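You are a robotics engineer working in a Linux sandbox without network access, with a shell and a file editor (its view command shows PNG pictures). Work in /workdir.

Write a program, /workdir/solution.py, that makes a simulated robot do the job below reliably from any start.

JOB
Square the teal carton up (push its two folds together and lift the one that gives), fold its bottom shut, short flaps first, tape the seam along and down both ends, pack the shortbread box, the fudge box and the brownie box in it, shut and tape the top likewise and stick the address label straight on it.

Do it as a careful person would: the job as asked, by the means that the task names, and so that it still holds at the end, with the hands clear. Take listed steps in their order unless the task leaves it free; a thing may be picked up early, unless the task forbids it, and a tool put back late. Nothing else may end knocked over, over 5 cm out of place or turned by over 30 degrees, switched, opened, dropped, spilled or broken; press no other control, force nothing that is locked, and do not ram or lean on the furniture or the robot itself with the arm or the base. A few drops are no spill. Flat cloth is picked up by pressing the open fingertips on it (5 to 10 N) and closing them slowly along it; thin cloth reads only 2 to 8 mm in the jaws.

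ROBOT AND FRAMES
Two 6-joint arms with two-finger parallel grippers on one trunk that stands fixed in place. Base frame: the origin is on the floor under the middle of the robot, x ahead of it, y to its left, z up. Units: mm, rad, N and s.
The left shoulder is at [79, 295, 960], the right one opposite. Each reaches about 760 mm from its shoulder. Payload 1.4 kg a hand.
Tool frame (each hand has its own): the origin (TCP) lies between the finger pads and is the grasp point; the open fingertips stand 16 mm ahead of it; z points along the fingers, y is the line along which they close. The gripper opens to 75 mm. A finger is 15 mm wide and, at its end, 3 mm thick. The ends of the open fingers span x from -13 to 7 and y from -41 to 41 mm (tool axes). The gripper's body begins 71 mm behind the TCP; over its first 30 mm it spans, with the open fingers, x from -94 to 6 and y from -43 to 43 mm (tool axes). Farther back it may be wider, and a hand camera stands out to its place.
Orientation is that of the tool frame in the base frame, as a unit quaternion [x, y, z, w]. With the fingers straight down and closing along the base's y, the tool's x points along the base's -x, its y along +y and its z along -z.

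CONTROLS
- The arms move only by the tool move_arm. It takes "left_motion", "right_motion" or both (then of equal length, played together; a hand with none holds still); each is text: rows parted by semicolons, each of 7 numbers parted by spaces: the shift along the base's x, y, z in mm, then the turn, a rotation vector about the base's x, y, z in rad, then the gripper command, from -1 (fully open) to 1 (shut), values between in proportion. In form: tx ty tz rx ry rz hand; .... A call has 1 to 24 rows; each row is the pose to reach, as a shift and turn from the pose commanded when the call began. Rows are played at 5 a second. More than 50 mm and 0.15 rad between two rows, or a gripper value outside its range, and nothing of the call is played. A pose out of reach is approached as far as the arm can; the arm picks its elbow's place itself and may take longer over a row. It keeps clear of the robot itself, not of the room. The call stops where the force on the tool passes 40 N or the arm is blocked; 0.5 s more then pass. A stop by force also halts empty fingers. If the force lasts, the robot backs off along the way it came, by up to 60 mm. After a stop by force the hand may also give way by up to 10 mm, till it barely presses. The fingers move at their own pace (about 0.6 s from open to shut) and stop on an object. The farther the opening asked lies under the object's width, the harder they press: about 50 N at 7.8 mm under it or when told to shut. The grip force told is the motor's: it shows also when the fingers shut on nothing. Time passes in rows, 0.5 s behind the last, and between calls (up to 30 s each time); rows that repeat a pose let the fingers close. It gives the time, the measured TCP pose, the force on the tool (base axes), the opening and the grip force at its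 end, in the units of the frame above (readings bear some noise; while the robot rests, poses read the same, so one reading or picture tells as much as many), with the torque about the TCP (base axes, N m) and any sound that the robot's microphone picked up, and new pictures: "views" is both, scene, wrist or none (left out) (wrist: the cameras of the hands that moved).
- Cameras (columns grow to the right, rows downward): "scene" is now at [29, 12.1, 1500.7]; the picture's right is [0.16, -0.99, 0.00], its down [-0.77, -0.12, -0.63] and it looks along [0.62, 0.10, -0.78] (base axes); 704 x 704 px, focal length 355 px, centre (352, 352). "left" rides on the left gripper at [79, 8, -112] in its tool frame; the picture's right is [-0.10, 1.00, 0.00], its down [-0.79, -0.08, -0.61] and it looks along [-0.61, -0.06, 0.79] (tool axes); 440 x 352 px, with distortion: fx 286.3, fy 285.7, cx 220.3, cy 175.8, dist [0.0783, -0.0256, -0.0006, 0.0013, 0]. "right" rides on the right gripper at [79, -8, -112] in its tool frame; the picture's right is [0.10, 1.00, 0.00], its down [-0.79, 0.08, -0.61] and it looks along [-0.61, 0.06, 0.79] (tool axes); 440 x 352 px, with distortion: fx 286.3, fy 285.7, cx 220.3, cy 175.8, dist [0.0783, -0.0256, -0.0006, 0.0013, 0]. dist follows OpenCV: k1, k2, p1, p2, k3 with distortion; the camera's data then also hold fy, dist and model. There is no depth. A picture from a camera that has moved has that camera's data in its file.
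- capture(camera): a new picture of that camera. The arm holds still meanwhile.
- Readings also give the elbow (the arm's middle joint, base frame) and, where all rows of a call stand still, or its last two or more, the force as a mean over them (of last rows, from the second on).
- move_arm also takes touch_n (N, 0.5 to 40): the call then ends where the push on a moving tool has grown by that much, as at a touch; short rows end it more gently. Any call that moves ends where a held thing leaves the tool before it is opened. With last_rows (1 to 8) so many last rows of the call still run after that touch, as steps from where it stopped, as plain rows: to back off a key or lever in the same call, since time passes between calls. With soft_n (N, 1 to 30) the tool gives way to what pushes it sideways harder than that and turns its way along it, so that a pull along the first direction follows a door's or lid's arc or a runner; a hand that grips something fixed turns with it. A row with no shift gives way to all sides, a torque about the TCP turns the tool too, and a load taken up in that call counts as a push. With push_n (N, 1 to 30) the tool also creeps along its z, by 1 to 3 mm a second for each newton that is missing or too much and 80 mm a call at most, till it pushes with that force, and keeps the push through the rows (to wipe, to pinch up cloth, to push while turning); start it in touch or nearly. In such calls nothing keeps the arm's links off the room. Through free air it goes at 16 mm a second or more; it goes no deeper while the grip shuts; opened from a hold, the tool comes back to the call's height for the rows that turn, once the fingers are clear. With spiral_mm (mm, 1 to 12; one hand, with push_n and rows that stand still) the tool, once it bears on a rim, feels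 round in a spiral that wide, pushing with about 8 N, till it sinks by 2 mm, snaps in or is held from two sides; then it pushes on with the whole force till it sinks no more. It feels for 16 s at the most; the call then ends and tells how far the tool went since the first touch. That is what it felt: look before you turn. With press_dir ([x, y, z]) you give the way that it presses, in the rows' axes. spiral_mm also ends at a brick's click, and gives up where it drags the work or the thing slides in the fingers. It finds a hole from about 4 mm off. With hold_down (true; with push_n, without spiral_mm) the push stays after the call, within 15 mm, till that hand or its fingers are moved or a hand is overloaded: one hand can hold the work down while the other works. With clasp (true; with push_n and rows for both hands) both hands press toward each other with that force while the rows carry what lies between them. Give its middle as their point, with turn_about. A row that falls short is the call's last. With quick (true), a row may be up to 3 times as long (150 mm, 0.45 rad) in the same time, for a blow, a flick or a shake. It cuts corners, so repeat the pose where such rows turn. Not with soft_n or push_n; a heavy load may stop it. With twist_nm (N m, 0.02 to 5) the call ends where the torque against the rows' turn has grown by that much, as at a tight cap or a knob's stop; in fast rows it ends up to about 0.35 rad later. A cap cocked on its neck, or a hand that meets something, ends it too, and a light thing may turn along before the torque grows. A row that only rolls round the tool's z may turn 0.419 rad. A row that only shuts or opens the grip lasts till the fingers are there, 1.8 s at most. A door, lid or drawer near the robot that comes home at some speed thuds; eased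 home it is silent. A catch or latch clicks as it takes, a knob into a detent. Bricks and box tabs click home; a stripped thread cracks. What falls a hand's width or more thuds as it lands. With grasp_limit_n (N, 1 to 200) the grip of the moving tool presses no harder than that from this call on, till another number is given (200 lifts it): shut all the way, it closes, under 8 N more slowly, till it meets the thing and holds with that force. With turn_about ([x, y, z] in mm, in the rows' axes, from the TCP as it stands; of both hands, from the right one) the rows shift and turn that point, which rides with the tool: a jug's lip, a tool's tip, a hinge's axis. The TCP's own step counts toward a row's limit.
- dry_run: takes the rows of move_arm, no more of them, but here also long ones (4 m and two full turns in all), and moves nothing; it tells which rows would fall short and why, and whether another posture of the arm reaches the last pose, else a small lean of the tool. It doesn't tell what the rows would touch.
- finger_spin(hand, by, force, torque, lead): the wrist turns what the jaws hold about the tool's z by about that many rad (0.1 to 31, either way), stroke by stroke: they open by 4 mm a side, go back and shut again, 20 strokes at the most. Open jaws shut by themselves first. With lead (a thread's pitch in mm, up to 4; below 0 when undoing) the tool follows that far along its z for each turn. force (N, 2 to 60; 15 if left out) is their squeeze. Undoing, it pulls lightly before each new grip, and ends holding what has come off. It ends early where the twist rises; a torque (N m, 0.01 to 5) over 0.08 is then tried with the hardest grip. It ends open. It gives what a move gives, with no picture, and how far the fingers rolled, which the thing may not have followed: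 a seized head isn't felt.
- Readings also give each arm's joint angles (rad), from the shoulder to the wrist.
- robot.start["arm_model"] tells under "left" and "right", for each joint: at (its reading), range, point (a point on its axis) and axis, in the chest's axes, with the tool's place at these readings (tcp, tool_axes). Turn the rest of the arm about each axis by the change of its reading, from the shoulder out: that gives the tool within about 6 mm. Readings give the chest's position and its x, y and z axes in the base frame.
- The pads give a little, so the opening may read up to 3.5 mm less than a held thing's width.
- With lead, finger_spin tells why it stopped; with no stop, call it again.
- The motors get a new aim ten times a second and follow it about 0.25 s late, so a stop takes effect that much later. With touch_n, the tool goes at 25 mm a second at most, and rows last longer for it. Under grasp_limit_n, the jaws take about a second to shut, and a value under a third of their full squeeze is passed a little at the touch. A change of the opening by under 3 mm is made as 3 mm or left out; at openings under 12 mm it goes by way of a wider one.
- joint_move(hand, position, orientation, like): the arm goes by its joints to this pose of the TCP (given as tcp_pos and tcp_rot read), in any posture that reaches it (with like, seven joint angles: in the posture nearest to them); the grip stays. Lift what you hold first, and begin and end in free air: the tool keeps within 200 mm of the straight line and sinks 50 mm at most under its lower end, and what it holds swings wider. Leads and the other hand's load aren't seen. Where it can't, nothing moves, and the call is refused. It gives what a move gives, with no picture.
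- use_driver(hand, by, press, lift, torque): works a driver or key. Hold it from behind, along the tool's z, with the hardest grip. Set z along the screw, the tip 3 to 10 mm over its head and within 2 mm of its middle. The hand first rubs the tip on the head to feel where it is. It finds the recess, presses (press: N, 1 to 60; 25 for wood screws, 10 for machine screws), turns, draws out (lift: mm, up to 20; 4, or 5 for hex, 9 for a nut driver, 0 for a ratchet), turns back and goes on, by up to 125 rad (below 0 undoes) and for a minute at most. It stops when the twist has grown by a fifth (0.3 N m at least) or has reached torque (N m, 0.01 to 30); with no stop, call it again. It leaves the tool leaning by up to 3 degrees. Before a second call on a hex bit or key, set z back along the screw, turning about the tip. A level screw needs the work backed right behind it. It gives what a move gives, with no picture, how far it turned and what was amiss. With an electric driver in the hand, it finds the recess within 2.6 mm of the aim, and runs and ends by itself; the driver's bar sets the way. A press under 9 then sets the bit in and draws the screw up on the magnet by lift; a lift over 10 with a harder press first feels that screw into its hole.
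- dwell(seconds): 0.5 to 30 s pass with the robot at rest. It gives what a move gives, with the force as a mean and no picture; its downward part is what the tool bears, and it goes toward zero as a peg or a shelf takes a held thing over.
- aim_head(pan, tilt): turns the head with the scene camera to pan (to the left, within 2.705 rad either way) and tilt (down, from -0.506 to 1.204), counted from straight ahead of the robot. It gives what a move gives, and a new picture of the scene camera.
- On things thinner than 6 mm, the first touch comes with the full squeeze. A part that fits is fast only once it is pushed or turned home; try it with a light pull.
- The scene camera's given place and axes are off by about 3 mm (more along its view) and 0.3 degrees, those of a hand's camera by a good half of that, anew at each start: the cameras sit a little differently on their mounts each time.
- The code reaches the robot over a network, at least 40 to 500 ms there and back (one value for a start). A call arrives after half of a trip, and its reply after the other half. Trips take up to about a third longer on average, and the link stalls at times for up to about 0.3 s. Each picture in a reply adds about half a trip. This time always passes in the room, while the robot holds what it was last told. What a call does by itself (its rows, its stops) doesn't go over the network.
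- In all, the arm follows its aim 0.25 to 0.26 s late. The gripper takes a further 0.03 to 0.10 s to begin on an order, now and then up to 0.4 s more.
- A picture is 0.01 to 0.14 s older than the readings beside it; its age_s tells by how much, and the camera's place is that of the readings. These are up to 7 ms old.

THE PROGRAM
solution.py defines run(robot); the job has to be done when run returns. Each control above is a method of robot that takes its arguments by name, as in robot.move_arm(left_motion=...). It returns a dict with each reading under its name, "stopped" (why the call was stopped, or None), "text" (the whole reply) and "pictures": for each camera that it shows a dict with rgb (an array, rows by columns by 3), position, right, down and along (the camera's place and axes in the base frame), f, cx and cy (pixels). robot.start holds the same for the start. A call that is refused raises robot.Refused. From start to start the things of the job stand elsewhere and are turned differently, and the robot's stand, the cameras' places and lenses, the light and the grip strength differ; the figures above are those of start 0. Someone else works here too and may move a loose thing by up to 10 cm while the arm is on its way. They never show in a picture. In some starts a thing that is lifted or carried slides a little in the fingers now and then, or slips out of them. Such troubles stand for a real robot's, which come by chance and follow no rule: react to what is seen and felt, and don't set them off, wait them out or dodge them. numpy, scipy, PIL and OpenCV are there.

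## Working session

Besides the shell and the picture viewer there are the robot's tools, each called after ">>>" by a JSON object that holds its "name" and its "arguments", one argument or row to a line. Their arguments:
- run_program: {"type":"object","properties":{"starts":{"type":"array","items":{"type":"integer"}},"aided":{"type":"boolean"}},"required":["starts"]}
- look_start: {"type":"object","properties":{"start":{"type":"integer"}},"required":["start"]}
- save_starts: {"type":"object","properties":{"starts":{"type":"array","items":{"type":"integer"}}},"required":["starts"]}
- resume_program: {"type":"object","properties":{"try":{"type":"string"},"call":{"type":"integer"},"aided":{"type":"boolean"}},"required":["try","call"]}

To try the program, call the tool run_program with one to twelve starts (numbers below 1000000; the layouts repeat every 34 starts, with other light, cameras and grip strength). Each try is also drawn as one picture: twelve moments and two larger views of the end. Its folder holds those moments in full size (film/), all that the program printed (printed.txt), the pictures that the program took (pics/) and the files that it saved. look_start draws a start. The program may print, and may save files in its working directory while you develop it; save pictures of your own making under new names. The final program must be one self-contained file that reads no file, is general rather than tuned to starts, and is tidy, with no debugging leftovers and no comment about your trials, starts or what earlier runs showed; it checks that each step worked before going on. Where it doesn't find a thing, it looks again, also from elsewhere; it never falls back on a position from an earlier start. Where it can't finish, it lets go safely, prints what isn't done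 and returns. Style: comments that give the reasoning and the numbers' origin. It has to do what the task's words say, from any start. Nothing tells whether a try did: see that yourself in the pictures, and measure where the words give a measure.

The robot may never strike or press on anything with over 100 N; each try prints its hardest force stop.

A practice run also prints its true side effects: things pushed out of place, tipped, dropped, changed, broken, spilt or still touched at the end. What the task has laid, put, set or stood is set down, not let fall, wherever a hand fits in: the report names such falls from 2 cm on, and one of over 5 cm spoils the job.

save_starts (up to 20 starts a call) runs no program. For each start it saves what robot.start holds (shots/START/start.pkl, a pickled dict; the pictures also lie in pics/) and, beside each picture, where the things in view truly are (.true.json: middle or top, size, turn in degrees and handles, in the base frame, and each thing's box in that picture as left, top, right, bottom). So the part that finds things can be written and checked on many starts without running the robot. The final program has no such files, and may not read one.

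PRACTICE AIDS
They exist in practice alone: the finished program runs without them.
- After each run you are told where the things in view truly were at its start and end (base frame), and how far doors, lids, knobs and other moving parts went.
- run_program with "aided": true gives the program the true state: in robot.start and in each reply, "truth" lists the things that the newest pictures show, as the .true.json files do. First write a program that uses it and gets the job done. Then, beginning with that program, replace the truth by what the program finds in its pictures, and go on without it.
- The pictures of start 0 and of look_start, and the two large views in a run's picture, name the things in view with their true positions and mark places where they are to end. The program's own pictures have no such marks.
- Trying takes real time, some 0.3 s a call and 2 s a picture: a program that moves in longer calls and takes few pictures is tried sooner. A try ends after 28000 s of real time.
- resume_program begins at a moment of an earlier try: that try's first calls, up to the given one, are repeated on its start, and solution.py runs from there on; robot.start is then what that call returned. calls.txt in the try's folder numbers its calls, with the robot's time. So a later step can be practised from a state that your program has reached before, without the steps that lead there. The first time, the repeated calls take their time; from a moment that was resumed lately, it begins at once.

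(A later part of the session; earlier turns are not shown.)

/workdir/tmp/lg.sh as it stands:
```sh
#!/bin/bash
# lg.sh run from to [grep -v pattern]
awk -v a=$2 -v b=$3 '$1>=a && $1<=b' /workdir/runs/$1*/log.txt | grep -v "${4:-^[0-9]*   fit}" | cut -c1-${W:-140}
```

```bash
cd /workdir; sed -n 140,344p v2/e_steps.py
```

```text
    R = axes(along * np.cos(skew) - to.R[:, 0] * np.sin(skew), x=to.R[:, 0] * side)
    end = Key(flap.at(0, GRIP_REACH - FLAP / 2, 0) + GRIP_X * to.R[:, 0], R)
    corners = np.vstack([hanging(with_flap(c, dip), key), hanging(with_flap(c, dip - rad(25)), key)])
    q0, q1 = solve('right', [key, end])[0]
    keys = [key.but(25 * Z)]
    for part in np.linspace(0, 1, 9):
        R = forward('right', q0 + (q1 - q0) * part)[1]
        p = key.p + (end.p - key.p) * part
        p[2] = TABLE + 20 - (corners @ R[2]).min()
        keys.append(Key(p, R, 0, Z))
    return keys + [end.but(force=-2 * Z)]


# ------------------------------------------------------------ turning over

CLASP = 6.0  # N; the carton weighs 1 N, and still swivels freely between two fingertips at this force
PIVOT = vec(0, 0, -50)  # where the short walls are clasped, from their middle in the carton's own axes


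def clasp_key(c, hand, pivot, v):
    """A corner of the shut fingertips on the short wall on the hand's own side."""
    turn, dip, roll = v[:3] if hand == 'left' else v[3:]
    inward = SIDE[hand] * c.R[:, 0]
    z = heading(azimuth(inward) + turn, dip)
    R = axes(z, y=cross(Z, z)) @ spin(2, roll)
    return Key(pivot - (LONG / 2 + CARD) * inward + R @ (np.clip(inward @ R * 3, -1, 1) * (7, 3, 0)), R, 0, CLASP * inward)


def lay_down_keys(c, to, v):
    """Lifted between two fingertips near its front wall, the carton tilts onto its back wall by its own weight.

    The edge on which it tilts is 180 mm from the fingertips, and hardly leaves the table. One that lies already is only moved.
    """
    start, end = [now.middle + now.R @ PIVOT for now in (c, to)]
    over = vec(*(end - 30 * cross(Z, to.R[:, 0]))[:2], TABLE + 196) if c.turns == 1 else end + 8 * Z
    stages = [(c.but(yaw=c.yaw + part * (to.yaw - c.yaw)), start + part * (over - start)) for part in np.linspace(0, 1, 5)] + [(to, end - 3 * Z)]
    paths = {}
    for hand in HANDS:
        keys = [clasp_key(now, hand, p, v).but(weight=0.5 * (0 < i < 5)) for i, (now, p) in enumerate(stages)]
        first, last = [[k.but(-gap * unit(k.force), force=ZERO) for gap in (25, 0)] for k in keys[::5]]
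        paths[hand] = first + keys + last[::-1]
    return paths


def plan_lay_down(c, to, things):
    # The ends of the carton sweep discs about the fingertips, which the hands keep off.
    def margins(_, v):
        keys = {h: [k[i] for i in (0, 2, 6, 7, 9)] for h, k in lay_down_keys(c, to, v).items()}
        middles = (keys['left'][i].p / 2 + keys['right'][i].p / 2 for i in range(5))
        swept = [[Block(m, spin(2, now.yaw), (LONG + 2 * CARD, 300, 300))] for m, now in zip(middles, (c, c, to, to, to))]
        # The fingers' ends slide on card; the back of one fingertip holds, from a slant of 35 degrees on.
        x, y, z = abs(vec([unit(k[1].force) @ k[1].R for k in keys.values()])).T
        return np.r_[rate(keys, things, swept.__getitem__, 30), 150 * x.min(), 2 * (np.degrees(np.arctan2(y, z)).min() - 33)]
    firsts = [[*left, -1.0, 0.45, 0.7] for left in ((0.45, 0.67, -1.27), (0, 0.8, -1.3), (-0.4, 0.7, 1.2), (0.8, 0.4, 0), (-0.5, 0.7, -1.8))]
    _, v, margin = best_of(margins, [(None, first, [-0.9, 0.2, -1.9, -1.4, 0.2, -1.8], [0.9, 1.1, 1.9, 0.3, 1.2, 1.8]) for first in firsts], 150)
    return lay_down_keys(c, to, v), margin


def upright_keys(c, to, name, v, side):
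    """A lying carton is taken by its upper flap, turned just above the table and stood on it.

    A level hand would have its wrist on the robot's plate, so it begins with a part of the turn.
    """
    aside, skew, begun = v
    grip = grip_key(c, name, c.flaps[name], 44, aside, skew, side)
    corners = np.vstack([b.corners() for b in c.blocks()]) - c.middle
    keys = []
    for part in np.linspace(begun, 1, 7):
        turn = from_vector(part * to_vector(to.R @ c.R.T))
        middle = vec(*(c.middle + part * (to.middle - c.middle))[:2], TABLE + 14 - (corners @ turn[2]).min())
        keys.append(Key(middle + turn @ (grip.p - c.middle), turn @ grip.R, weight=1.0, centre=(c.middle - grip.p) @ grip.R))
    first, last = grip.but(R=keys[0].R, width=50), keys[-1].but(-14 * Z, weight=0, width=30)
    entry = first.but(45 * c.panels()[name].R[:, 1] - 15 * grip.R[:, 2])
    return [entry, first, first.but(8 * Z, width=0)] + keys + [last.but(width=0, force=-1.5 * Z), last, last.but(70 * Z)]


def plan_upright(c, to, things):
    name = TOP, 'front'
    others = [[b for panel, b in now.panels().items() if panel != name] for now in (c, to)]

    def margins(way, v):
        keys = upright_keys(c, to, name, v, way[1])
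        return np.r_[rate({way[0]: keys[:2] + keys[-2:]}, things, lambda i: others[i // 2], 30), rate({way[0]: keys[3:10:2]}, things),
                     45 - 100 * v[2], body_gap(way[0], keys[1], c.panels()[name]) + 10]
    ranges = [([aside * s, -skew * s, 0.15], [-50, min(0, -1.1 * s), 0], [50, max(0, -1.1 * s), 0.24]) for s in (1, -1) for aside, skew in ((20, 0.6), (-40, 0.8))]
    (hand, side), v, margin = best_of(margins, [((h, s), *r) for h in HANDS for s in (1, -1) for r in ranges], 50)
    return hand, upright_keys(c, to, name, v, side), margin, v


# ---------------------------------------------------------------- folding

def long_walls(c):
    """Of a standing carton, the wall toward the robot and the one away from it."""
    return ('front', 'back') if c.turns == 1 else ('back', 'front')


def folded(c, walls, angle):
    return c.but(flaps={**c.flaps, **{(upper_end(c), wall): angle for wall in walls}})


def on_flap(c, wall, angle, reach, aside):
    """A point on the outer face of an upper flap that is folded by angle, and the face's normal."""
    flap = folded(c, [wall], angle).panels()[upper_end(c), wall]
    across = c.R[:, 0] if wall in ('front', 'back') else cross(Z, c.R[:, 0])
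    return flap.at(0, reach - FLAP / 2, CARD / 2) + aside * across, flap.R[:, 2]


def grip_key(c, name, angle, reach, aside, skew, side):
    """The fingers on both faces of a flap that is folded by angle, pointing at its crease."""
    flap = c.but(flaps={**c.flaps, name: angle}).panels()[name]
    across, along = flap.R[:, 0], flap.R[:, 1]
    R = axes(across * np.sin(skew) - along * np.cos(skew), x=across * side)
    return Key(flap.at(aside, reach - FLAP / 2, 0), R)


def body_gap(hand, key, flap):
    """How far the gripper's body keeps from the edge of the flap between its fingers."""
    return clearance(arm_balls(hand, solve(hand, [key])[0], vec([key.width])), [flap], 80)


def bend_keys(c, wall, v, side):
    """A flap is bent by turning the hand that grips it: that puts no sideways force on the light carton."""
    aside, skew, end = v
    name, short = (upper_end(c), wall), wall in HANDS
    keys = [grip_key(c, name, angle, 52, aside, skew, side) for angle in np.linspace(c.flaps[name], end, 6)]
    hinge = unit(cross(*[c.but(flaps={**c.flaps, name: a}).panels()[name].R[:, 1] for a in (0, 1)]))
    rest = grip_key(c, name, 0.58 * end, 52, aside, skew, side)
    # Enough weight is put on the wall below for the crease's torque not to tip the carton.
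    down, wall_top = -(2.5 if short else 5) * Z, c.panels()[wall].middle
    torque = (SHORT_NM if short else LONG_NM) * hinge
    return ([keys[0].but(-55 * keys[0].R[:, 2], width=40), keys[0].but(width=40), keys[0]]
            + [k.but(force=down, torque=torque + (not short) * cross(wall_top - k.p, down) / 1000) for k in keys[1:]]
            + [rest, rest.but(width=30), rest.but(-55 * rest.R[:, 2], width=30)])


def plan_bend(c, wall, things, rounds=80):
    others = [b for name, b in c.panels().items() if name != (upper_end(c), wall)]
    if wall in HANDS:
        ranges = [([-30 * skew, skew, rad(48)], [-30, -0.9, rad(42)], [30, 0.9, rad(60)]) for skew in (-0.6, 0, 0.6)]
    else:  # a long flap is taken by a corner, so far askew that the gripper's body passes beyond the other one's end
        ranges = [([84 * s, -1.2 * s, rad(75)], [84 * s, min(-1.14 * s, -1.5 * s), rad(74)], [84 * s, max(-1.14 * s, -1.5 * s), rad(76)]) for s in (1, -1)]

    def margins(way, v):
        keys = bend_keys(c, wall, v, way[1])
        return np.r_[rate({way[0]: [keys[i] for i in (0, 1, 5, 6, 7)]}, things, lambda i: others, 30), (v[2] - rad(25)) * 80]
    (hand, side), v, margin = best_of(margins, [((h, s), *r) for h in HANDS for s in (1, -1) for r in ranges], rounds)
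    return hand, side, margin, v


SHORT_NM = 0.25
LEVER = 55.0
OVERBENT = rad(142)  # a flap springs back to 0.6 of the angle at which it was held


def short_key(c, hand, angle, push, v, lever=LEVER):
    """A fingertip on the short flap on the hand's own side."""
    turn0, turn1, dip0, dip1, roll, aside = v[:6] if hand == 'left' else v[6:]
    inward, part = SIDE[hand] * c.R[:, 0], np.clip((angle - rad(30)) / (OVERBENT - rad(30)), 0, 1)
    p, normal = on_flap(c, hand, angle, lever, aside)
    z = heading(azimuth(inward) + SIDE[hand] * (turn0 + (turn1 - turn0) * part), dip0 + (dip1 - dip0) * part)
    R = axes(z, x=-inward) @ spin(2, SIDE[hand] * roll)
    # The flap trails the aim, and a push that leans toward the crease would slide the tip there.
    way = -on_flap(c, hand, angle - rad(18), lever, aside)[1]
    # In a carton that has sprung out of square the flaps would land on the long walls' rims: they are steered between them.
    steer = np.clip((np.pi / 2 - c.shear) / rad(10), 0, 0.55) * np.interp(angle, rad([50, 75, 115, 135]), (0, 1, 1, 0))
    return Key(p + R @ (np.clip(normal @ R * 3, -1, 1) * (7, 3, 0)), R, 0, push * (way + steer * cross(Z, inward)))


def short_state(c, hand, tip):
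    """How far a short flap is folded if this fingertip lies on it, and how far from the crease that is."""
    inward = SIDE[hand] * c.R[:, 0]
    offset = tip - c.middle + (LONG + CARD) / 2 * inward - RIM['short'] * Z
    return np.arctan2(offset @ inward, offset[2]) + 5 / LEVER, np.hypot(offset @ inward, offset[2])


def plan_short(c, things, rounds=300):
    """Both short flaps are pushed in at once, so that the light carton stays where it is."""
    fixed = [b for name, b in c.panels().items() if name in HANDS or name in ((upper_end(c), 'front'), (upper_end(c), 'back'))]

    def margins(v):
        keys = {h: [short_key(c, h, a, SHORT_NM * 1000 / LEVER, v) for a in (rad(30), rad(70), rad(105), OVERBENT)] for h in HANDS}
        return np.r_[rate(keys, things, lambda i: fixed, 15), [10 + 100 * solve(h, [short_key(c, h, 0, 0, v)])[2][0] for h in HANDS]]
    # The first guesses come from a long search for cartons at the station.
    first = [-0.1, -0.1, 0.61, 1.19, 1.6, 10, 1.19, 0.7, 0.61, 1.12, -0.5, 7] if c.turns == 1 else [-0.1, -0.5, 0.61, 1.15, 1.64, 10, 1, 0.57, 0.93, 1.08, -0.5, 10]
    return best(margins, first, [-0.5, -0.6, rad(35), rad(62), -0.6, -30] * 2, [1.3, 1.5, rad(70), rad(88), 1.7, 15] * 2, rounds)


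def drag_keys(c, to, wall, v, side):
    """A standing carton is drawn to another place by one of its upper flaps."""
    name = upper_end(c), wall
    stages = [c.but(yaw=c.yaw + (to.yaw - c.yaw) * part).moved_to(c.middle + (to.middle - c.middle) * part) for part in np.linspace(0, 1, 5)]
    keys = [grip_key(now, name, c.flaps[name], 40, *v, side) for now in stages]
    first, last = keys[0].but(width=40), keys[-1].but(width=30)
    return [first.but(-65 * first.R[:, 2]), first, keys[0]] + [k.but(5 * Z) for k in keys] + [keys[-1], last, last.but(-65 * last.R[:, 2])], stages


def plan_drag(c, to, things, rounds=40):
    def margins(way, v):
        hand, wall, side = way
        keys, stages = drag_keys(c, to, wall, v, side)
        others = [[b for name, b in now.panels().items() if name != (upper_end(c), wall)] for now in stages[::4]]
        return rate({hand: [keys[i] for i in (0, 1, -2, -1)]}, things, lambda i: others[i // 2], 30)
    ways = [(h, w, s) for h in HANDS for w in WALLS for s in (1, -1) if abs(c.flaps[upper_end(c), w]) < rad(50)]
    (hand, wall, side), v, margin = best_of(margins, [(way, [0, 0], [-25, -0.7], [25, 0.7]) for way in ways], rounds)
    return hand, drag_keys(c, to, wall, v, side)[0], margin, v
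```

```bash
cd /workdir; W=170 tmp/lg.sh 119_start84 230 332 'carton 12 \|  fit\|roll \|hold\|^[0-9]*       [lr] ' | head -50; echo ...; W=170 tmp/lg.sh 119_start84 587 700 '  fit\|roll \|^[0-9]*       [lr] ' | head -90
```

```text
230   carton 30 0.76 483,-169 y-59 t1 s78 f-31,-3,-1,1 true 492,-162 y-58 t1 s78 f-34,-3,-1,1
230   carton 30 0.78 482,-168 y-59 t1 s77 f-31,-2,-1,0 true 492,-162 y-58 t1 s77 f-34,-2,-1,0
230 ===== 3 fold the bottom 614.2
230 CENTRE
237   carton 30 0.80 471,-163 y-48 t1 s77 f-29,-3,0,2 true 479,-156 y-47 t1 s77 f-31,-3,0,2
237 BEND left
237    plan_bend ('right', '47,81,228,34,114,33')
249   carton 30 0.82 471,-164 y-48 t1 s77 f-29,24,0,1 true 479,-156 y-47 t1 s77 f-31,24,0,1
249 BEND right
249    plan_bend ('right', '56,81,231,30,110,28')
261   carton 30 0.88 474,-156 y-50 t1 s80 f-29,24,-2,24 true 481,-149 y-49 t1 s80 f-31,24,-2,24
261 CENTRE
261 FOLD_SHORT
261    plan_short 55,73,158,13,79,39,81,160,23,86,29,69,49
282   carton 30 0.83 466,-144 y-45 t1 s90 f-29,90,0,90 true 474,-137 y-46 t1 s90 f-31,90,0,90
282 CENTRE
289   carton 30 0.72 470,-163 y-48 t1 s90 f-27,90,1,90 true 478,-157 y-50 t1 s90 f-28,90,1,90
289 BEND back
289    plan_bend ('left', '41,48,165,22,55,68')
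297 PRINT trying again: a flap could not be bent
297 LET_GO
301   carton 90 0.52 475,-165 y-48 t1 s90 f-27,90,-29,90 true 482,-158 y-49 t1 s90 f-28,90,-29,90
301   carton 90 0.51 475,-164 y-48 t1 s90 f-27,90,-5,90 true 482,-158 y-49 t1 s90 f-28,90,-5,90
301   carton 90 0.69 475,-164 y-47 t1 s90 f-27,90,21,90 true 482,-158 y-49 t1 s90 f-28,90,21,90
301   carton 90 0.52 474,-163 y-47 t1 s90 f-27,90,49,90 true 482,-158 y-49 t1 s90 f-28,90,49,90
307   carton 30 0.71 475,-164 y-47 t1 s90 f-27,90,21,90 true 482,-158 y-49 t1 s90 f-28,90,21,90
307 tumbled 475,-164 y-47 t1 s90 f-27,90,21,90
307 BEND back
307    plan_bend ('left', '43,47,165,22,58,68')
319   carton 30 0.81 475,-168 y-47 t1 s90 f-27,90,41,90 true 482,-161 y-49 t1 s90 f-28,90,41,90
319 BEND front
319    plan_bend ('left', '42,34,165,21,52,68')
332   carton 30 0.85 474,-162 y-46 t1 s90 f42,90,38,90 true 481,-156 y-46 t1 s90 f42,90,38,90
332 ===== 4 tape the bottom 896.4
332 TAKE_GUN
...
587   carton 30 0.63 484,-167 y-45 t3 s90 f0,-1,-3,-5 true 497,-168 y-44 t3 s90 f0,-1,-3,-5
587   carton 140 0.62 484,-169 y-44 t3 s90 f-1,-1,-3,-5 true 497,-167 y-43 t3 s90 f-1,-1,-3,-5
587 ===== 7 fold the top 1535.3
587 CENTRE
589   carton 12 0.62 478,-174 y-45 t3 s90 f-7,-1,-3,-4 true 499,-168 y-45 t3 s90 f-1,-2,0,0
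590   hold flap 2.5
594   carton 30 0.52 469,-163 y-46 t3 s90 f-2,-1,-3,-7 true 484,-160 y-45 t3 s90 f-2,-1,-3,-7
594   carton 140 0.56 468,-164 y-45 t3 s90 f-3,-1,-3,-7 true 483,-160 y-44 t3 s90 f-3,-1,-3,-7
596   carton 12 0.65 465,-172 y-47 t3 s90 f-9,-1,-3,-7 true 487,-163 y-47 t3 s90 f-1,-1,-1,0
597   hold flap 2.5
601   carton 30 0.60 464,-158 y-45 t3 s90 f-1,-1,-3,-7 true 481,-158 y-44 t3 s90 f-1,-1,-3,-7
601   carton 140 0.60 465,-158 y-46 t3 s90 f-1,-1,-3,-7 true 481,-158 y-45 t3 s90 f-1,-1,-3,-7
601 BEND left
601    plan_bend ('right', '50,79,156,33,115,31')
603   carton 12 0.29 450,-178 y-44 t3 s90 f-1,0,-3,-7 true 482,-160 y-46 t3 s90 f-1,-1,-1,-7
603 PRINT trying again: the carton has moved
603 LET_GO
607   carton 90 0.68 465,-158 y-45 t3 s90 f-1,-30,-3,-7 true 481,-158 y-44 t3 s90 f-1,-30,-3,-7
607   carton 90 0.60 461,-156 y-45 t3 s90 f-2,-5,-3,-10 true 373,-267 y-45 t3 s90 f-2,-5,-3,-10
607   carton 90 0.65 465,-157 y-46 t3 s90 f-1,20,-3,-7 true 481,-158 y-45 t3 s90 f-1,20,-3,-7
607   carton 90 0.66 465,-157 y-46 t3 s90 f-1,45,-3,-7 true 481,-158 y-45 t3 s90 f-1,45,-3,-7
610   carton 12 0.63 469,-162 y-48 t3 s90 f1,-32,-2,-1 true 482,-160 y-46 t3 s90 f-1,-1,-1,0
610   carton 12 0.93 470,-169 y-47 t3 s90 f-2,45,1,4 true 482,-160 y-46 t3 s90 f-1,-1,-1,0
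610   carton 12 0.91 470,-170 y-47 t3 s90 f-2,20,1,4 true 482,-160 y-46 t3 s90 f-1,-1,-1,0
610   carton 12 0.98 471,-169 y-47 t3 s90 f-2,-3,1,4 true 482,-160 y-46 t3 s90 f-1,-1,-1,0
613   carton 30 0.28 451,-162 y-38 t3 s90 f-6,-5,-3,-12 true 380,-274 y-38 t3 s90 f-6,-5,-3,-12
613   carton 140 0.23 451,-162 y-38 t3 s90 f-6,-5,-3,-12 true 473,-152 y-37 t3 s90 f-6,-5,-3,-12
613 PRINT trying again: the carton does not look as it should
613 LET_GO
614   carton 90 0.67 463,-156 y-46 t3 s90 f-1,-30,-3,-10 true 372,-266 y-46 t3 s90 f-1,-30,-3,-10
614   carton 90 0.61 468,-160 y-45 t3 s90 f-1,-5,-3,-5 true 481,-158 y-45 t3 s90 f-1,-5,-3,-5
614   carton 90 0.65 463,-156 y-46 t3 s90 f-1,20,-3,-10 true 372,-266 y-46 t3 s90 f-1,20,-3,-10
614   carton 90 0.65 463,-156 y-46 t3 s90 f-1,45,-3,-10 true 372,-266 y-46 t3 s90 f-1,45,-3,-10
617   carton 12 0.64 470,-161 y-48 t3 s90 f1,-34,-2,-1 true 482,-160 y-46 t3 s90 f-1,-1,-1,0
617   carton 12 1.00 472,-168 y-47 t3 s90 f-1,-2,0,3 true 482,-160 y-46 t3 s90 f-1,-1,-1,0
617   carton 12 0.92 471,-169 y-47 t3 s90 f-2,45,1,4 true 482,-160 y-46 t3 s90 f-1,-1,-1,0
617   carton 12 0.98 472,-169 y-47 t3 s90 f-2,-3,1,4 true 482,-160 y-46 t3 s90 f-1,-1,-1,0
620   carton 30 0.66 464,-156 y-46 t3 s90 f0,20,-3,-9 true 372,-266 y-46 t3 s90 f0,20,-3,-9
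620 tumbled 464,-156 y-46 t3 s90 f0,20,-3,-9
620 BEND right
620    plan_bend ('right', '47,77,156,31,109,29')
622   carton 12 0.62 462,-157 y-46 t3 s90 f-2,20,-2,-9 true 482,-160 y-46 t3 s90 f-1,-1,-1,0
623   hold flap 2.9
629   hold flap 2.5
632   carton 30 0.73 466,-157 y-46 t3 s90 f2,20,-5,26 true 471,-153 y-46 t3 s90 f2,20,-5,26
632 CENTRE
632 FOLD_SHORT
632    plan_short 48,73,84,13,74,36,86,87,22,92,29,63,42
635   carton 12 0.81 464,-157 y-46 t3 s90 f2,19,-5,25 true 471,-154 y-46 t3 s90 f-1,1,-1,24
646   carton 30 0.53 484,-189 y-51 t3 s90 f-2,90,-3,90 true 511,-201 y-48 t3 s90 f-2,90,-1,90
646   carton 140 0.65 513,-214 y-49 t3 s90 f2,90,-6,90 true 512,-202 y-49 t3 s90 f2,90,-1,90
646 CENTRE
648   carton 12 0.50 507,-219 y-50 t3 s90 f-3,90,-6,90 true 513,-203 y-50 t3 s90 f-1,2,-1,33
649   hold flap 2.9
653   carton 30 0.68 467,-161 y-47 t3 s90 f1,90,-5,90 true 470,-154 y-47 t3 s90 f1,90,-5,90
653 BEND front
653    plan_bend ('left', '29,6,93,17,61,68')
655   carton 12 0.73 466,-162 y-47 t3 s90 f0,90,-4,90 true 471,-154 y-48 t3 s90 f-1,1,-1,33
656   hold flap 0.0
656 PRINT trying again: the flap is not in the jaws
656 LET_GO
660   carton 90 0.41 478,-171 y-50 t3 s90 f-30,90,-5,90 true 481,-161 y-50 t3 s90 f-30,90,-5,90
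660   carton 90 0.73 476,-171 y-50 t3 s90 f-1,90,-3,90 true 481,-161 y-50 t3 s90 f-1,90,-3,90
660   carton 90 0.48 477,-173 y-48 t3 s90 f20,90,-5,90 true 480,-159 y-49 t3 s90 f20,90,-5,90
660   carton 90 0.34 494,-162 y-34 t3 s90 f43,90,-5,90 true 380,-274 y-34 t3 s90 f43,90,-5,90
663   carton 12 0.98 476,-170 y-53 t3 s90 f1,90,-3,90 true 483,-163 y-52 t3 s90 f-1,1,-1,33
663   carton 12 0.65 476,-169 y-53 t3 s90 f21,90,-4,90 true 483,-163 y-52 t3 s90 f-1,1,-1,33
663   carton 12 0.63 476,-172 y-53 t3 s90 f-29,90,-2,90 true 483,-163 y-52 t3 s90 f-1,1,-1,33
663   carton 12 0.57 477,-168 y-53 t3 s90 f37,90,-4,90 true 483,-163 y-52 t3 s90 f-1,1,-1,33
666   carton 30 0.72 478,-170 y-51 t3 s90 f1,90,-5,90 true 482,-162 y-51 t3 s90 f1,90,-5,90
666 tumbled 478,-170 y-51 t3 s90 f1,90,-5,90
666 BEND front
666    plan_bend ('left', '27,18,93,20,56,68')
668   carton 12 0.83 477,-171 y-51 t3 s90 f0,90,-4,90 true 483,-163 y-52 t3 s90 f-1,1,-1,33
669   hold flap 0.0
669 PRINT trying again: the flap is not in the jaws
669 LET_GO
673   carton 90 0.37 475,-191 y-51 t3 s90 f-19,90,3,90 true 491,-168 y-52 t3 s90 f-19,90,3,90
673   carton 90 0.68 487,-181 y-54 t3 s90 f-1,90,-4,90 true 494,-170 y-55 t3 s90 f-1,90,-4,90
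673   carton 90 0.44 483,-185 y-48 t3 s90 f20,90,-5,90 true 489,-165 y-49 t3 s90 f20,90,-5,90
673   carton 90 0.46 513,-172 y-77 t3 s90 f44,90,-5,90 true 356,-232 y-77 t3 s90 f44,90,-5,90
676   carton 12 0.98 488,-182 y-58 t3 s90 f2,90,-3,90 true 495,-173 y-56 t3 s90 f-1,1,-1,33
676   carton 12 0.09 500,-173 y-75 t3 s90 f44,90,-6,90 true 495,-173 y-56 t3 s90 f-1,1,-1,33
676   carton 12 0.98 489,-182 y-58 t3 s90 f2,90,-3,90 true 495,-173 y-56 t3 s90 f-1,1,-1,33
676   carton 12 0.98 488,-183 y-58 t3 s90 f1,90,-3,90 true 495,-173 y-56 t3 s90 f-1,1,-1,33
679   carton 30 0.70 490,-179 y-55 t3 s90 f2,90,-5,90 true 494,-172 y-56 t3 s90 f2,90,-5,90
679 tumbled 490,-179 y-55 t3 s90 f2,90,-5,90
679 BEND front
679    plan_bend ('left', '27,35,92,20,52,68')
681   carton 12 0.77 490,-179 y-56 t3 s90 f2,90,-5,90 true 495,-173 y-56 t3 s90 f-1,1,-1,33
```

```bash
cd /workdir; W=150 tmp/lg.sh 119_start111 397 480 '  fit\|roll ' | head -100
```

```text
397   carton 30 0.92 458,-180 y-48 t3 s90 f3,-4,-2,6 true 455,-174 y-48 t3 s90 f3,-4,1,6
397 ===== 7 fold the top 1074.3
397 CENTRE
397 BEND left
397    plan_bend ('right', '55,80,156,33,114,30')
399   carton 12 0.76 455,-180 y-46 t3 s90 f3,-5,-2,6 true 454,-173 y-48 t3 s90 f-1,0,1,-2
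400   hold flap 2.7
406   hold flap 2.7
409   carton 30 0.84 463,-181 y-46 t3 s90 f3,27,-2,6 true 459,-175 y-47 t3 s90 f3,27,1,6
409 BEND right
409    plan_bend ('right', '55,77,155,33,112,33')
411   carton 12 0.81 464,-181 y-46 t3 s90 f3,26,-3,7 true 459,-175 y-46 t3 s90 f-1,24,1,-1
412   hold flap 2.7
418   hold flap 2.7
421   carton 30 0.84 461,-184 y-45 t3 s90 f1,27,-2,29 true 463,-180 y-46 t3 s90 f1,27,1,29
421 CENTRE
421 FOLD_SHORT
421    plan_short 54,64,84,13,74,29,75,86,22,92,26,67,34
424   carton 12 0.84 461,-181 y-45 t3 s90 f3,26,-3,28 true 461,-179 y-45 t3 s90 f-1,24,1,25
425       l 45,54 2,-2,-1
425       r 47,51 -2,2,-1
426       l 63,56 2,-2,-3
426       r 64,53 -2,2,-3
427       l 78,56 2,-2,-4
427       r 82,54 -2,2,-4
428       l 80,57 1,-1,-4
428       r 92,52 -1,1,-4
429       l 83,58 1,-1,-5
429       r 106,54 0,0,-4
430       l 84,58 1,-1,-5
430       r 120,55 1,-1,-4
431       l 84,58 1,-1,-6
431       r 133,62 1,-1,-4
432       l 85,57 1,-1,-7
432       r 140,58 2,-2,-3
433       l 85,57 1,-1,-8
433       r 140,58 2,-2,-3
435 PRINT trying again: a short flap did not go down
435 LET_GO
442   carton 30 0.90 460,-194 y-41 t3 s90 f-2,27,0,35 true 469,-190 y-41 t3 s90 f-2,27,1,35
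442 CENTRE
444   carton 12 0.92 460,-196 y-42 t3 s90 f-4,27,0,36 true 470,-191 y-42 t3 s90 f-1,48,1,82
445   hold flap 2.7
449   carton 30 0.84 453,-183 y-50 t3 s90 f0,26,-1,35 true 458,-180 y-50 t3 s90 f0,26,1,35
449 FOLD_SHORT
449    plan_short 50,73,84,14,75,36,72,87,20,92,27,74,40
452   carton 12 0.88 446,-175 y-51 t3 s90 f0,26,0,35 true 458,-180 y-50 t3 s90 f-1,48,1,82
452 PRINT trying again: the carton has moved
452 LET_GO
459   carton 30 0.77 455,-183 y-50 t3 s90 f1,26,-3,35 true 458,-180 y-50 t3 s90 f1,26,1,35
459 CENTRE
459 FOLD_SHORT
459    plan_short 50,72,84,14,75,37,71,87,21,92,27,75,42
462   carton 12 0.88 447,-176 y-51 t3 s90 f0,26,0,35 true 458,-180 y-50 t3 s90 f-1,48,1,82
462 PRINT trying again: the carton has moved
462 LET_GO
469   carton 30 0.80 455,-183 y-50 t3 s90 f1,25,-3,35 true 458,-180 y-50 t3 s90 f1,25,1,35
469 CENTRE
469 FOLD_SHORT
469    plan_short 50,72,84,14,75,37,71,87,21,92,27,75,42
472   carton 12 0.88 448,-177 y-51 t3 s90 f0,25,0,35 true 458,-180 y-50 t3 s90 f-1,48,1,82
472 PRINT TROUBLE Trouble('the carton has moved') [('fold', 2385), ('fold_short', 2359), ('carton_unmoved', 2019)]
472 PRINT 1:71 2:109 3:161 4:251 5:308 6:341 7:397
```

```bash
cd /workdir; cat v2/d_eyes.py
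```

```text
# ------------------------------------------------------------------ vision
# A thing is a list of parts: (block, colour of its two z faces, colour of its other faces).
# It is found by laying that model over the picture and drawing its outline onto the colour edges.

# Hue and its spread (degrees) and the saturation that counts in full, measured after white balance.
COLOURS = {'teal': (180, 28, 0.3), 'yellow': (47, 18, 0.3), 'pink': (335, 30, 0.14), 'blue': (211, 28, 0.2),
           'red': (2, 20, 0.3), 'tan': (29, 20, 0.25)}


def project(lens, eye, R, points):
    fx, fy, cx, cy, (k1, k2, p1, p2, k3) = lens
    local = (points - eye) @ R
    u, v = np.moveaxis(local[..., :2] / np.maximum(local[..., 2:], 1), -1, 0)
    r2 = np.minimum(u * u + v * v, 1.5)
    gain = 1 + r2 * (k1 + r2 * (k2 + r2 * k3))
    return np.stack([fx * (u * gain + 2 * p1 * u * v + p2 * (r2 + 2 * u * u)) + cx,
                     fy * (v * gain + 2 * p2 * u * v + p1 * (r2 + 2 * v * v)) + cy], -1)


def first_hit(eye, rays, parts):
    """The colour that each ray meets first ('' for none), how many ray lengths away, and on which part."""
    R = vec([b.R for b, *_ in parts])
    start = vec([(eye - b.middle) @ b.R for b, *_ in parts])[:, None]
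    half = vec([b.size / 2 for b, *_ in parts])[:, None]
    along = rays @ R + 1e-12
    enter, leave = (-np.sign(along) * half - start) / along, (np.sign(along) * half - start) / along
    depth = np.where((enter.max(2) < leave.min(2)) & (enter.max(2) > 0), enter.max(2), np.inf)
    nearest, each = depth.argmin(0), np.arange(len(rays))
    colours = np.array([part[1:] for part in parts], 'U8')[nearest, 1 * (enter[nearest, each].argmax(1) != 2)]
    return np.where(np.isfinite(depth.min(0)), colours, ''), depth.min(0), nearest


class View:
    """A picture with its camera's corrected place; hidden marks the pixels that the arms cover."""

    def __init__(self, picture, eye, R):
        self.eye, self.R = eye, R
        # The given centre counts from the picture's corner, the array from its first pixel's middle.
        self.lens = (picture['f'], picture.get('fy', picture['f']), picture['cx'] - 0.5, picture['cy'] - 0.5, picture.get('dist', [0] * 5))
        rgb = cv2.GaussianBlur(np.float32(picture['rgb']), (0, 0), 0.6)
        # The table, the fingers and the walls are grey: they give the white balance.
        sample = rgb[::4, ::4].reshape(-1, 3)
        grey = sample[(np.ptp(sample, axis=1) < 0.25 * sample.max(1)) & (sample.min(1) > 60) & (sample.max(1) < 245)]
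        cast = np.median(grey / grey.mean(1, keepdims=True), 0) if len(grey) > 100 else np.ones(3)
        # Highlights are squeezed toward pure white whatever the cast, so they are spread out again first.
        self.rgb = np.float32(np.stack([np.interp(rgb[..., i], (0, 190, 235, 255), (0, 190 / k, 245 / k ** 0.6, 300)) for i, k in enumerate(cast)], -1))
        self.hidden = np.zeros(rgb.shape[:2], np.uint8)
        self.maps = {}

    def pixels(self, points):
        return project(self.lens, self.eye, self.R, points)

    def hide_balls(self, centres, radii):
        depth = (centres - self.eye) @ self.R[:, 2]
        for centre, radius, d in zip(centres, radii, depth):
            if d > radius + 20:
                size = self.lens[0] * (radius + 8) * norm(centre - self.eye) / d ** 2
                cv2.circle(self.hidden, tuple(np.int32(self.pixels(centre)).tolist()), int(size), 1, -1)

    def hide_hull(self, points):
        hull = cv2.convexHull(np.int32(self.pixels(points)))
        cv2.fillConvexPoly(self.hidden, hull, 1)
        cv2.polylines(self.hidden, [hull], True, 1, 9)

    def map(self, colour):
        """For each pixel, how much it looks like the colour (0 to 1) and how much light of that colour it has."""
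        if colour not in self.maps:
            r, g, b = cv2.split(self.rgb)
            across, up, bright = r - (g + b) / 2, 0.866 * (g - b), (r + g + b) / 3
            strength = np.hypot(across, up) / (bright + 15)
            if colour == 'white':
                like = np.clip(1.5 - strength / 0.16, 0, 1) * np.clip(bright / 255, 0, 1) ** 2
                light = np.minimum(np.minimum(r, g), b) ** 3 / 255 ** 2  # the feeder under the label is nearly as bright
            else:
                hue, spread, full = COLOURS[colour]
                off = wrap(np.degrees(np.arctan2(up, across)) - hue, 360) / spread
                like = np.clip(1.5 - 1.5 * off ** 2, 0, 1) * np.clip(1.4 * strength / full - 0.4, 0, 1)
                light = across * np.cos(rad(hue)) + up * np.sin(rad(hue))
            self.maps[colour] = np.float32(like), np.float32(np.maximum(light, 0))
        return self.maps[colour]

    @staticmethod
    def read(image, pixels, outside=0):
        """Values at a table of pixels."""
        return cv2.remap(image, np.float32(pixels), None, cv2.INTER_LINEAR, borderValue=outside)

    def seen(self, pixels):
        return self.read(self.hidden, pixels, 1) == 0

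    def outline(self, parts, spacing):
        """Points on the parts' edges, about so many pixels apart, that border on one of the colours.

        Gives for each its part, its place in that part, the way out of the colour (3D, one pixel long) and the colour.
        """
        owner, local, along = [], [], []
        for i, (block, *_) in enumerate(parts):
            scale = self.lens[0] / norm(block.middle - self.eye)
            for k in range(3):
                count = int(round(block.size[k] * scale / spacing))
                shares = (np.arange(count) + 0.5) / max(count, 1) - 0.5
                points = [np.roll([s, a, b], k) for s in shares for a in (-0.5, 0.5) for b in (-0.5, 0.5)]
                owner, local, along = owner + [i] * len(points), local + points, along + [block.R[:, k]] * len(points)
        owner, local = np.array(owner, int), vec(local).reshape(-1, 3)
        rays = places(parts, owner, local) - self.eye
        out = unit(np.cross(vec(along).reshape(-1, 3), rays)) * norm(rays)[:, None] / self.lens[0]
        (plus, d1, _), (minus, d2, _) = [first_hit(self.eye, rays + s * 0.05 * out, parts) for s in (1, -1)]
        on_top = abs(np.minimum(d1, d2) - 1) < 0.002
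        found = []
        for sign, inner, outer in ((1, minus, plus), (-1, plus, minus)):
            # Narrow gaps don't show, and narrow strips of a part mostly lie in the shade.
            within, _, part = first_hit(self.eye, rays - sign * 5 * unit(out), parts)
            beyond = first_hit(self.eye, rays + sign * 2.5 * out, parts)[0]
            keep = on_top & (inner != '') & (inner != outer) & (within == inner) & (part == owner) & (beyond != inner)
            found.append((owner[keep], local[keep], sign * out[keep], inner[keep]))
        return [np.concatenate(column) for column in zip(*found)]

    def edges(self, parts, reach, spacing=6):
        """Where the outline's points are in the picture, looking so many pixels to both sides.

        Gives part, place, normal, the pixel found, and whether one was.
        """
        owner, local, out, colour = self.outline(parts, spacing)
        points = places(parts, owner, local)
        here = self.pixels(points)
        normal = unit(self.pixels(points + out) - here)
        steps = np.arange(-reach - 3, reach + 3.1, 0.5)
        lines = here[:, None] + steps[:, None] * normal[:, None]
        keep = self.seen(lines)[:, len(steps) // 2 - 6:len(steps) // 2 + 7].all(1) if len(lines) else np.zeros(0, bool)
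        owner, local, normal, here, lines, colour = [v[keep] for v in (owner, local, normal, here, lines, colour)]
        if not len(lines):
            return owner, local, normal, here, np.zeros(0, bool)
        like, light = np.zeros((2,) + lines.shape[:2])
        for name in set(colour):
            like[colour == name], light[colour == name] = [self.read(m, lines[colour == name]) for m in self.map(name)]

        def mean(values, side):
            return sum(values[:, 6 + side * k:len(steps) - 6 + side * k] for k in (1, 2, 3, 4)) / 4
        drop = mean(like, -1) * (mean(light, -1) - mean(light, 1)) / (mean(light, -1) + 15)
        drop = drop * self.seen(lines + 3 * normal[:, None])[:, 6:-6]
        best = np.argmax(drop * (1 - 0.3 * abs(steps[6:-6]) / reach), 1)
        # To a fraction of a pixel, the edge is the centre of the light's fall nearby.
        around = best[:, None] + np.arange(1, 11)
        fall = np.minimum(np.diff(np.take_along_axis(light, around, 1), axis=1), 0) ** 2 + 1e-6
        shift = (fall * (steps[around[:, 1:]] - 0.25)).sum(1) / fall.sum(1)
        return owner, local, normal, here + shift[:, None] * normal, drop[np.arange(len(best)), best] > 0.15

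    def likeness(self, parts, moves, grain=1.0):
        """How well the picture shows the parts' outline, for each of the moves (functions of points)."""
        owner, local, out, colour = self.outline(parts, 8 * grain)
        points, total, count = places(parts, owner, local), 0, 0
        for name in set(colour):
            like = cv2.GaussianBlur(self.map(name)[0], (0, 0), 1.2 * grain)
            inner, outer = [self.pixels(moves((points + s * grain * out)[colour == name])) for s in (-1.5, 3.5)]
            seen = self.seen(inner) & self.seen(outer)
            total = total + (seen * (self.read(like, inner) - self.read(like, outer))).sum(1)
            count = count + seen.sum(1)
        return total / np.maximum(count, 0.6 * len(points) + 1)

    def coverage(self, parts):
        """The share of the parts' outline that is in the picture and not behind an arm."""
        owner, local, *_ = self.outline(parts, 6)
        return self.seen(self.pixels(places(parts, owner, local))[None]).mean() if len(owner) else 0.0

    def amount(self, colour, points):
        """How much the visible ones of these points look like the colour."""
        pixels = self.pixels(vec(points).reshape(1, -1, 3))
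        seen = self.seen(pixels)
        return (self.read(self.map(colour)[0], pixels) * seen).sum() / max(seen.sum(), 1)


def places(parts, owner, local):
    middle, R, size = [vec([getattr(b, key) for b, *_ in parts])[owner] for key in ('middle', 'R', 'size')]
    return middle + (R @ (local * size)[..., None])[..., 0]


def refine(views, stage, first, doubt, reaches, grain=0.5, start=None):
    """The numbers that lay the model best over the pictures, and for each the share of its outline that is there.

    stage(x) gives the parts, and may place the views' cameras; doubt tells how well the first guess is known.
    """
    first, doubt = vec(first), vec(doubt)
    x = vec(first if start is None else start)
    for reach in reaches:
        parts = stage(x)
        edges = [view.edges(parts, reach) for view in views]

        def misses(x):
            parts = stage(x)
            return np.concatenate([((view.pixels(places(parts, owner, local)) - pixel) * normal).sum(1)
                                   for view, (owner, local, normal, pixel, _) in zip(views, edges)])
        miss, found = misses(x), np.concatenate([e[4] for e in edges])
        slope = np.column_stack([(misses(x + 0.001 * d) - miss) * 1000 for d in np.diag(doubt)])
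        step = np.zeros(len(x))
        for scale in np.geomspace(reach, max(grain, reach / 4), 6):
            weight = found / (1 + ((miss + slope @ step) / scale) ** 2) / (3 * grain) ** 2  # neighbours err alike
            step = -np.linalg.solve(slope.T * weight @ slope + np.eye(len(x)), slope.T * weight @ miss + (x - first) / doubt)
        x = x + step * doubt
    good = np.split(found & (abs(misses(x)) < 2.4 * grain), np.cumsum([len(e[4]) for e in edges])[:-1])
    return x, vec([g.sum() / max(len(g), 12) for g in good])


def search(view, model, around, span, turn, grain):
    """The likeliest x, y and yaw for model(x, y, yaw), within span (mm) and turn (rad) of a guess: one for each range of yaws."""
    middle = vec(*around[:2], TABLE)
    pace = 2.5 * grain * norm(middle - view.eye) / view.lens[0]
    size = max(norm(b.corners()[:, :2] - around[:2]).max() for b, *_ in model(*around))
    line = np.linspace(-span, span, 2 * int(span / pace) + 1)
    shifts = vec([[x, y, 0] for x in line for y in line])
    yaws = around[2] + np.linspace(-turn, turn, 2 * int(turn * size / pace) + 1)
    found = []
    for group in np.array_split(yaws, min(len(yaws), 1 + int(6 * turn))):  # the outline hardly changes within a third of a radian
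        parts = model(*around[:2], group.mean())
        for yaws in np.array_split(group, 1 + len(group) * len(shifts) // 20000):
            turns = spin(2, group.mean() - yaws)
            like = view.likeness(parts, lambda p: (((p - middle) @ turns)[:, None] + middle + shifts[:, None]).reshape(-1, *p.shape), grain)
            like = like - np.tile(0.02 * (norm(shifts) / span) ** 2, len(yaws))  # where the picture leaves it open, the guess holds
            i, j = divmod(np.argmax(like), len(shifts))
            found.append((np.max(like), *(around[:2] + shifts[j, :2]), yaws[i]))
    return vec(sorted(found, reverse=True))[:, 1:]


def spots(view, colour, height, size, edge):
    """Where on the table, at that height, a colour stands out most within a square of the size.

    In glare the table's own rim looks white, so white counts only well within it.
    """
    x, y = np.meshgrid(np.arange(edge - 20, edge + DEPTH + 20, 4.0), np.arange(-720, 560, 4.0), indexing='ij')
    pixels = view.pixels(np.stack([x, y, np.full_like(x, TABLE + height)], -1))
    like = view.read(view.map(colour)[0], pixels) * view.seen(pixels)
    amount = cv2.blur(like, (size // 4,) * 2, borderType=cv2.BORDER_CONSTANT)
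    amount = cv2.GaussianBlur(amount - cv2.blur(like, (size // 2,) * 2, borderType=cv2.BORDER_REPLICATE), (0, 0), size / 24)
    if colour == 'white':
        amount[(x < edge + 100) | (y < -300)] = 0
    found = []
    while len(found) < 4 and amount.max() > 0.015:
        i = np.unravel_index(amount.argmax(), x.shape)
        found.append((x[i], y[i]))
        amount[np.hypot(x - x[i], y - y[i]) < 0.8 * size] = 0
    return found


def fit(view, model, around, span, turn):
    """x, y and yaw of a thing that lies near a guess, and the share of its visible outline that fits the picture."""
    grain = max(1, 1.5 * view.lens[0] / norm(vec(*around[:2], TABLE) - view.eye))  # no finer than 1.5 mm

    def stage(v):  # a flat view also shows by how much its camera's height is off
        return [(block.placed(v[3] * Z, np.eye(3)), *colours) for block, *colours in model(*v[:3])]
    found = [refine([view], stage, np.r_[first, 0], (10, 10, 0.2, 1.5), np.int32(grain * vec(5, 3, 2.4)), 0.6 * grain)
             for first in search(view, model, vec(around), span, turn, grain)[:4]]
    x, shares = max(found, key=lambda fitted: fitted[1][0])
    return x[:3], shares[0]


def table_edge(view):
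    """The x of the table's front edge, where the dark floor gives way to the light top."""
    x, y = np.meshgrid(np.arange(170, 480, 2.0), np.arange(-450, 450, 6.0), indexing='ij')
    light = view.read(view.rgb.max(2), view.pixels(np.stack([x, y, np.full_like(x, TABLE)], -1)))
    profile = np.median(light, 1)
    return x[3 + np.argmax(profile[6:] / (profile[:-6] + 30)), 0]


def mount(hand):
    """A hand camera's place and axes in the tool's axes, from the fingertips, as the robot's data give them."""
    place = vec(79, 7.9 * SIDE[hand], -128.3)
    along = vec(0, 0, -25.6) - place
    return place, axes(along, x=cross(along, Z))


FINGER = vec([[x, y, -back] for back, x0 in ((0, -8), (22, -25), (70, -92)) for x in (x0, 7) for y in (0, 3 + 0.29 * back)])
LIMB_BALLS = vec([[0, 0, z, 62] for z in (0, 70, 140, 210)])  # the upper arm


class Eyes:
    """The three cameras. The scene camera's head is aimed once, so that its error stays the same."""

    def __init__(self, arms):
        self.arms = arms
        self.error = {camera: np.zeros(6) for camera in ('scene',) + HANDS}  # of each one's place and axes

    def place(self, view):
        (eye, R), error = view.given, self.error[view.camera]
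        if view.camera != 'scene':
            tip, tool = forward(view.camera, view.joints + self.arms.zero[view.camera])
            place, turn = mount(view.camera)
            eye, R = tip + tool @ place, tool @ turn
        view.eye, view.R = eye + R @ error[:3], R @ from_vector(error[3:])

    def look(self, camera='scene'):
        arms = self.arms
        picture = arms.note(arms.robot.capture(camera=camera))['pictures'][camera]
        view = View(picture, vec(picture['position']), axes(vec(picture['along']), x=vec(picture['right'])))
        view.camera, view.given = camera, (view.eye, view.R)
        view.joints = None if camera == 'scene' else arms.read_joints(camera)
        self.place(view)
        for hand in HANDS:
            q, width = arms.joints(hand), arms.opening(hand)
            (top, upper), _, _, (tip, R) = links(hand, q)
            for side in (-1, 1):
                if camera in (hand, 'scene') or (tip - view.eye) @ view.R[:, 2] > 110:
                    view.hide_hull(tip + ((FINGER + width / 2 * Y) * (1, side, 1)) @ R.T)
            if hand == camera:
                view.hidden[266:] = 1  # the gripper's body
            else:
                view.hide_balls(arm_balls(hand, q[None], vec([width]))[0], np.minimum(RADII, 52))
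                view.hide_balls(top + LIMB_BALLS[:, :3] @ upper.T, LIMB_BALLS[:, 3])
        return view

    def calibrate(self, views, flat):
        """The joints' zero errors and the cameras', from pictures of the flat carton."""
        errors = *self.error.values(), *self.arms.zero.values()

        def stage(x):
            for error, value in zip(errors, x[3:].reshape(5, 6)):
                error[:] = value
            for view in views:
                self.place(view)
            return carton_parts(flat.but(x=x[0], y=x[1], yaw=x[2]))
        # The scene camera is up to 25 mm off along its view. Its one picture counts as four, since its edges are the sharpest.
        scene, camera, joints = np.r_[3, 3, 15, rad([0.3] * 3)], np.r_[1.2, 1.2, 1.8, rad([0.15] * 3)], rad([1, 1, 1, 2.5, 2.5, 3.5])
        doubt = np.r_[20, 20, 0.05, scene, camera, camera, joints, joints]
        first = np.r_[flat.x, flat.y, flat.yaw, np.zeros(30)]
        x, shares = refine(views + views[:1] * 3, stage, first, doubt, (40, 30, 20, 12, 8, 6, 5), 1.5, first + np.r_[0, 0, 0, np.ravel(errors)])
        stage(x)
        return flat.but(x=x[0], y=x[1], yaw=x[2]), shares


def look_key(hand, at, turn, dip, distance, roll, width=0.0):
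    """A hand's camera looks at a point: over the shut fingers, or between the open ones."""
    sight = heading(azimuth(at - shoulder(hand)) + turn, dip)
    R = axes(sight, x=-Z) @ spin(2, roll) @ spin(1, rad(37.7 if width else 21))
    return Key(at - distance * sight - R @ mount(hand)[0], R, width)


def plan_look(at, distance, blocks, screens, avoid):
    """The hand and key for a steep view of a point, past the screens, and from elsewhere than the places to avoid."""
    def margins(hand, v):
        key = look_key(hand, at, *v)
        eye = key.p + key.R @ mount(hand)[0]
        free = min([b.distance(np.linspace(at, eye, 8)[1:]).min() for b in screens], default=99)
        anew = min([norm(unit(eye - at) - unit(other - at)) for other in avoid], default=1)
        return np.r_[rate({hand: [key]}, blocks, spare=0) - 10, 35 * v[1], 35 + (distance - v[2]) / 4, free - 25, 10 + 40 * anew]
    firsts = [(0, 0.8), (0, 1.2)] + [(-0.8, 0.9), (0.8, 0.9)] * bool(avoid)
    choices = [(hand, [*first, distance, 0], [-1.2, 0.6, distance - 20, -1.5], [1.2, 1.5, distance + 80, 1.5]) for hand in HANDS for first in firsts]
    hand, v, _ = best_of(margins, choices, 50, 2)
    return hand, look_key(hand, at, *v)


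def calibration_keys(hand, flat, blocks, near):
    """Views of the flat carton, whole or of its corners, from postures that differ as much as may be."""
    rng = np.random.default_rng(0)
    points = [flat.middle + near * flat.R @ vec(*rng.choice((-1, 1), 2) * (150, 95), 0) for _ in range(300)]
    ways = rng.uniform([-1.2, 0.65, 200 if near else 300, -1.9], [1.2, 1.45, 240 if near else 380, 1.9], (300, 4))
    keys = [look_key(hand, at, *way, 75) for at, way in zip(points, ways)]
    q, _, room = solve(hand, keys)
    good = [i for i in np.flatnonzero(room > 0.2) if rate({hand: [keys[i]]}, blocks, spare=0).min() > 20]
    chosen = [good[np.argmin(norm(q[good] - q[good].mean(0)))]]
    while len(chosen) < 4:
        chosen.append(good[np.argmax(cdist(q[good], q[chosen]).min(1))])
    return [keys[i] for i in chosen]


def carton_parts(c):
    """The carton's panels; the four flaps of a shut end show as one."""
    shut = [end for end in (BOTTOM, TOP) if min(c.flaps[end, wall] for wall in WALLS) > rad(85)]
    R = axes(c.R[:, 1], x=c.R[:, 0])
    lids = [Block(c.middle + end * RIM['long'] * R[:, 2], R, (LONG + 2 * CARD, SHORT + 2 * CARD, CARD)) for end in shut]
    return [(block, 'teal', '') for block in lids + [b for name, b in c.panels().items() if name[0] not in shut]]


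def disc(middle, radius, height):
    """A wheel about z, as six spokes."""
    return [Block(middle, spin(2, a), (1.97 * radius, 0.53 * radius, height)) for a in np.arange(6) * np.pi / 6]


GUN_PARTS = ([(HANDLE, 'red', 'red')] + [(b, 'red', 'red') for b in disc((-113, 58, 2), 36, 50)]
             + [(b, 'tan', '') for b in disc((-113, 58, 0), 55, 48)])


def gun_parts(roller, G):
    return [(block.placed(roller, G), *colours) for block, *colours in GUN_PARTS]


# What is looked for on the table: its model, its colour with the height and width at which that lies, and how it may be turned.
LOOKS = {'carton': (lambda *v: carton_parts(flat_at(*v)), 'teal', 8, 260, -np.pi / 2, rad(50)),
         'tape gun': (lambda *v: gun_parts(*gun_at(*v)), 'red', 50, 120, 0.5, np.pi / 2),
         'label': (lambda *v: [(label_at(*v), 'white', '')], 'white', 75, 64, 0, rad(45)),
         'tray': (lambda *v: [(tray_at(*v), 'tan', 'tan')], 'tan', 16, 200, 0, rad(10))}
for box, paint in zip(BOXES, ('yellow', 'pink', 'blue')):
    LOOKS[box] = (lambda *v, box=box, paint=paint: [(box_at(box, *v), paint, paint)], paint, 25, 80, 0, np.pi / 2)


def handle_parts(*place):
    """From close by only the gun's handle is to be trusted: the roll's face may mirror the light."""
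    return gun_parts(*gun_at(*place))[:1]


def find(view, name, edge):
    """Places on the table where a thing may lie, the likeliest first, each with the share of its whole outline that fits."""
    model, colour, height, size, yaw, turn = LOOKS[name]
    found = [fit(view, model, (*spot, yaw), 0.2 * size + 15, turn) for spot in spots(view, colour, height, size, edge)]
    found = [(place, share * view.coverage(model(*place))) for place, share in found]
    return sorted([f for f in found if f[1] > 0.2], key=lambda f: -f[1])


def fit_carton(view, c, span, turn):
    """The carton near where it is thought to be, with the angles of the flaps that stand up.

    Until its short flaps are folded, it may spring back out of square.
    """
    flaps = [name for name, angle in c.flaps.items() if c.turns % 2 and name[0] == upper_end(c) and angle < rad(65)]
    flaps += [(BOTTOM, 'back')] * bool(c.turns == 0 and c.flaps[BOTTOM, 'back'])
    loose = (BOTTOM, 'left') in flaps or (c.turns == 0 and c.shear > rad(15))

    def state(x, y, yaw, shear=c.shear, *angles):
        return c.but(yaw=yaw, shear=shear, flaps={**c.flaps, **dict(zip(flaps, angles))}).moved_to(vec(x, y))
    place = search(view, lambda *v: carton_parts(state(*v)), vec(*c.middle[:2], c.yaw), span, turn, 1.5)[0]
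    x, shares = refine([view], lambda v: carton_parts(state(*v)), np.r_[place, c.shear, [c.flaps[name] for name in flaps]],
                       np.r_[10, 10, 0.1, 0.1 if loose else 1e-4, [0.12] * len(flaps)], (7, 5, 3, 2), 0.6)
    return state(*x), shares[0]


def likeliest(view, states, span, turn):
    """Of several states of the carton, the one that fits best; in a near tie, the first."""
    fits = [fit_carton(view, c, span, turn) for c in states]
    return max(fits, key=lambda fitted: fitted[1] + 0.03 * (fitted is fits[0]))
```

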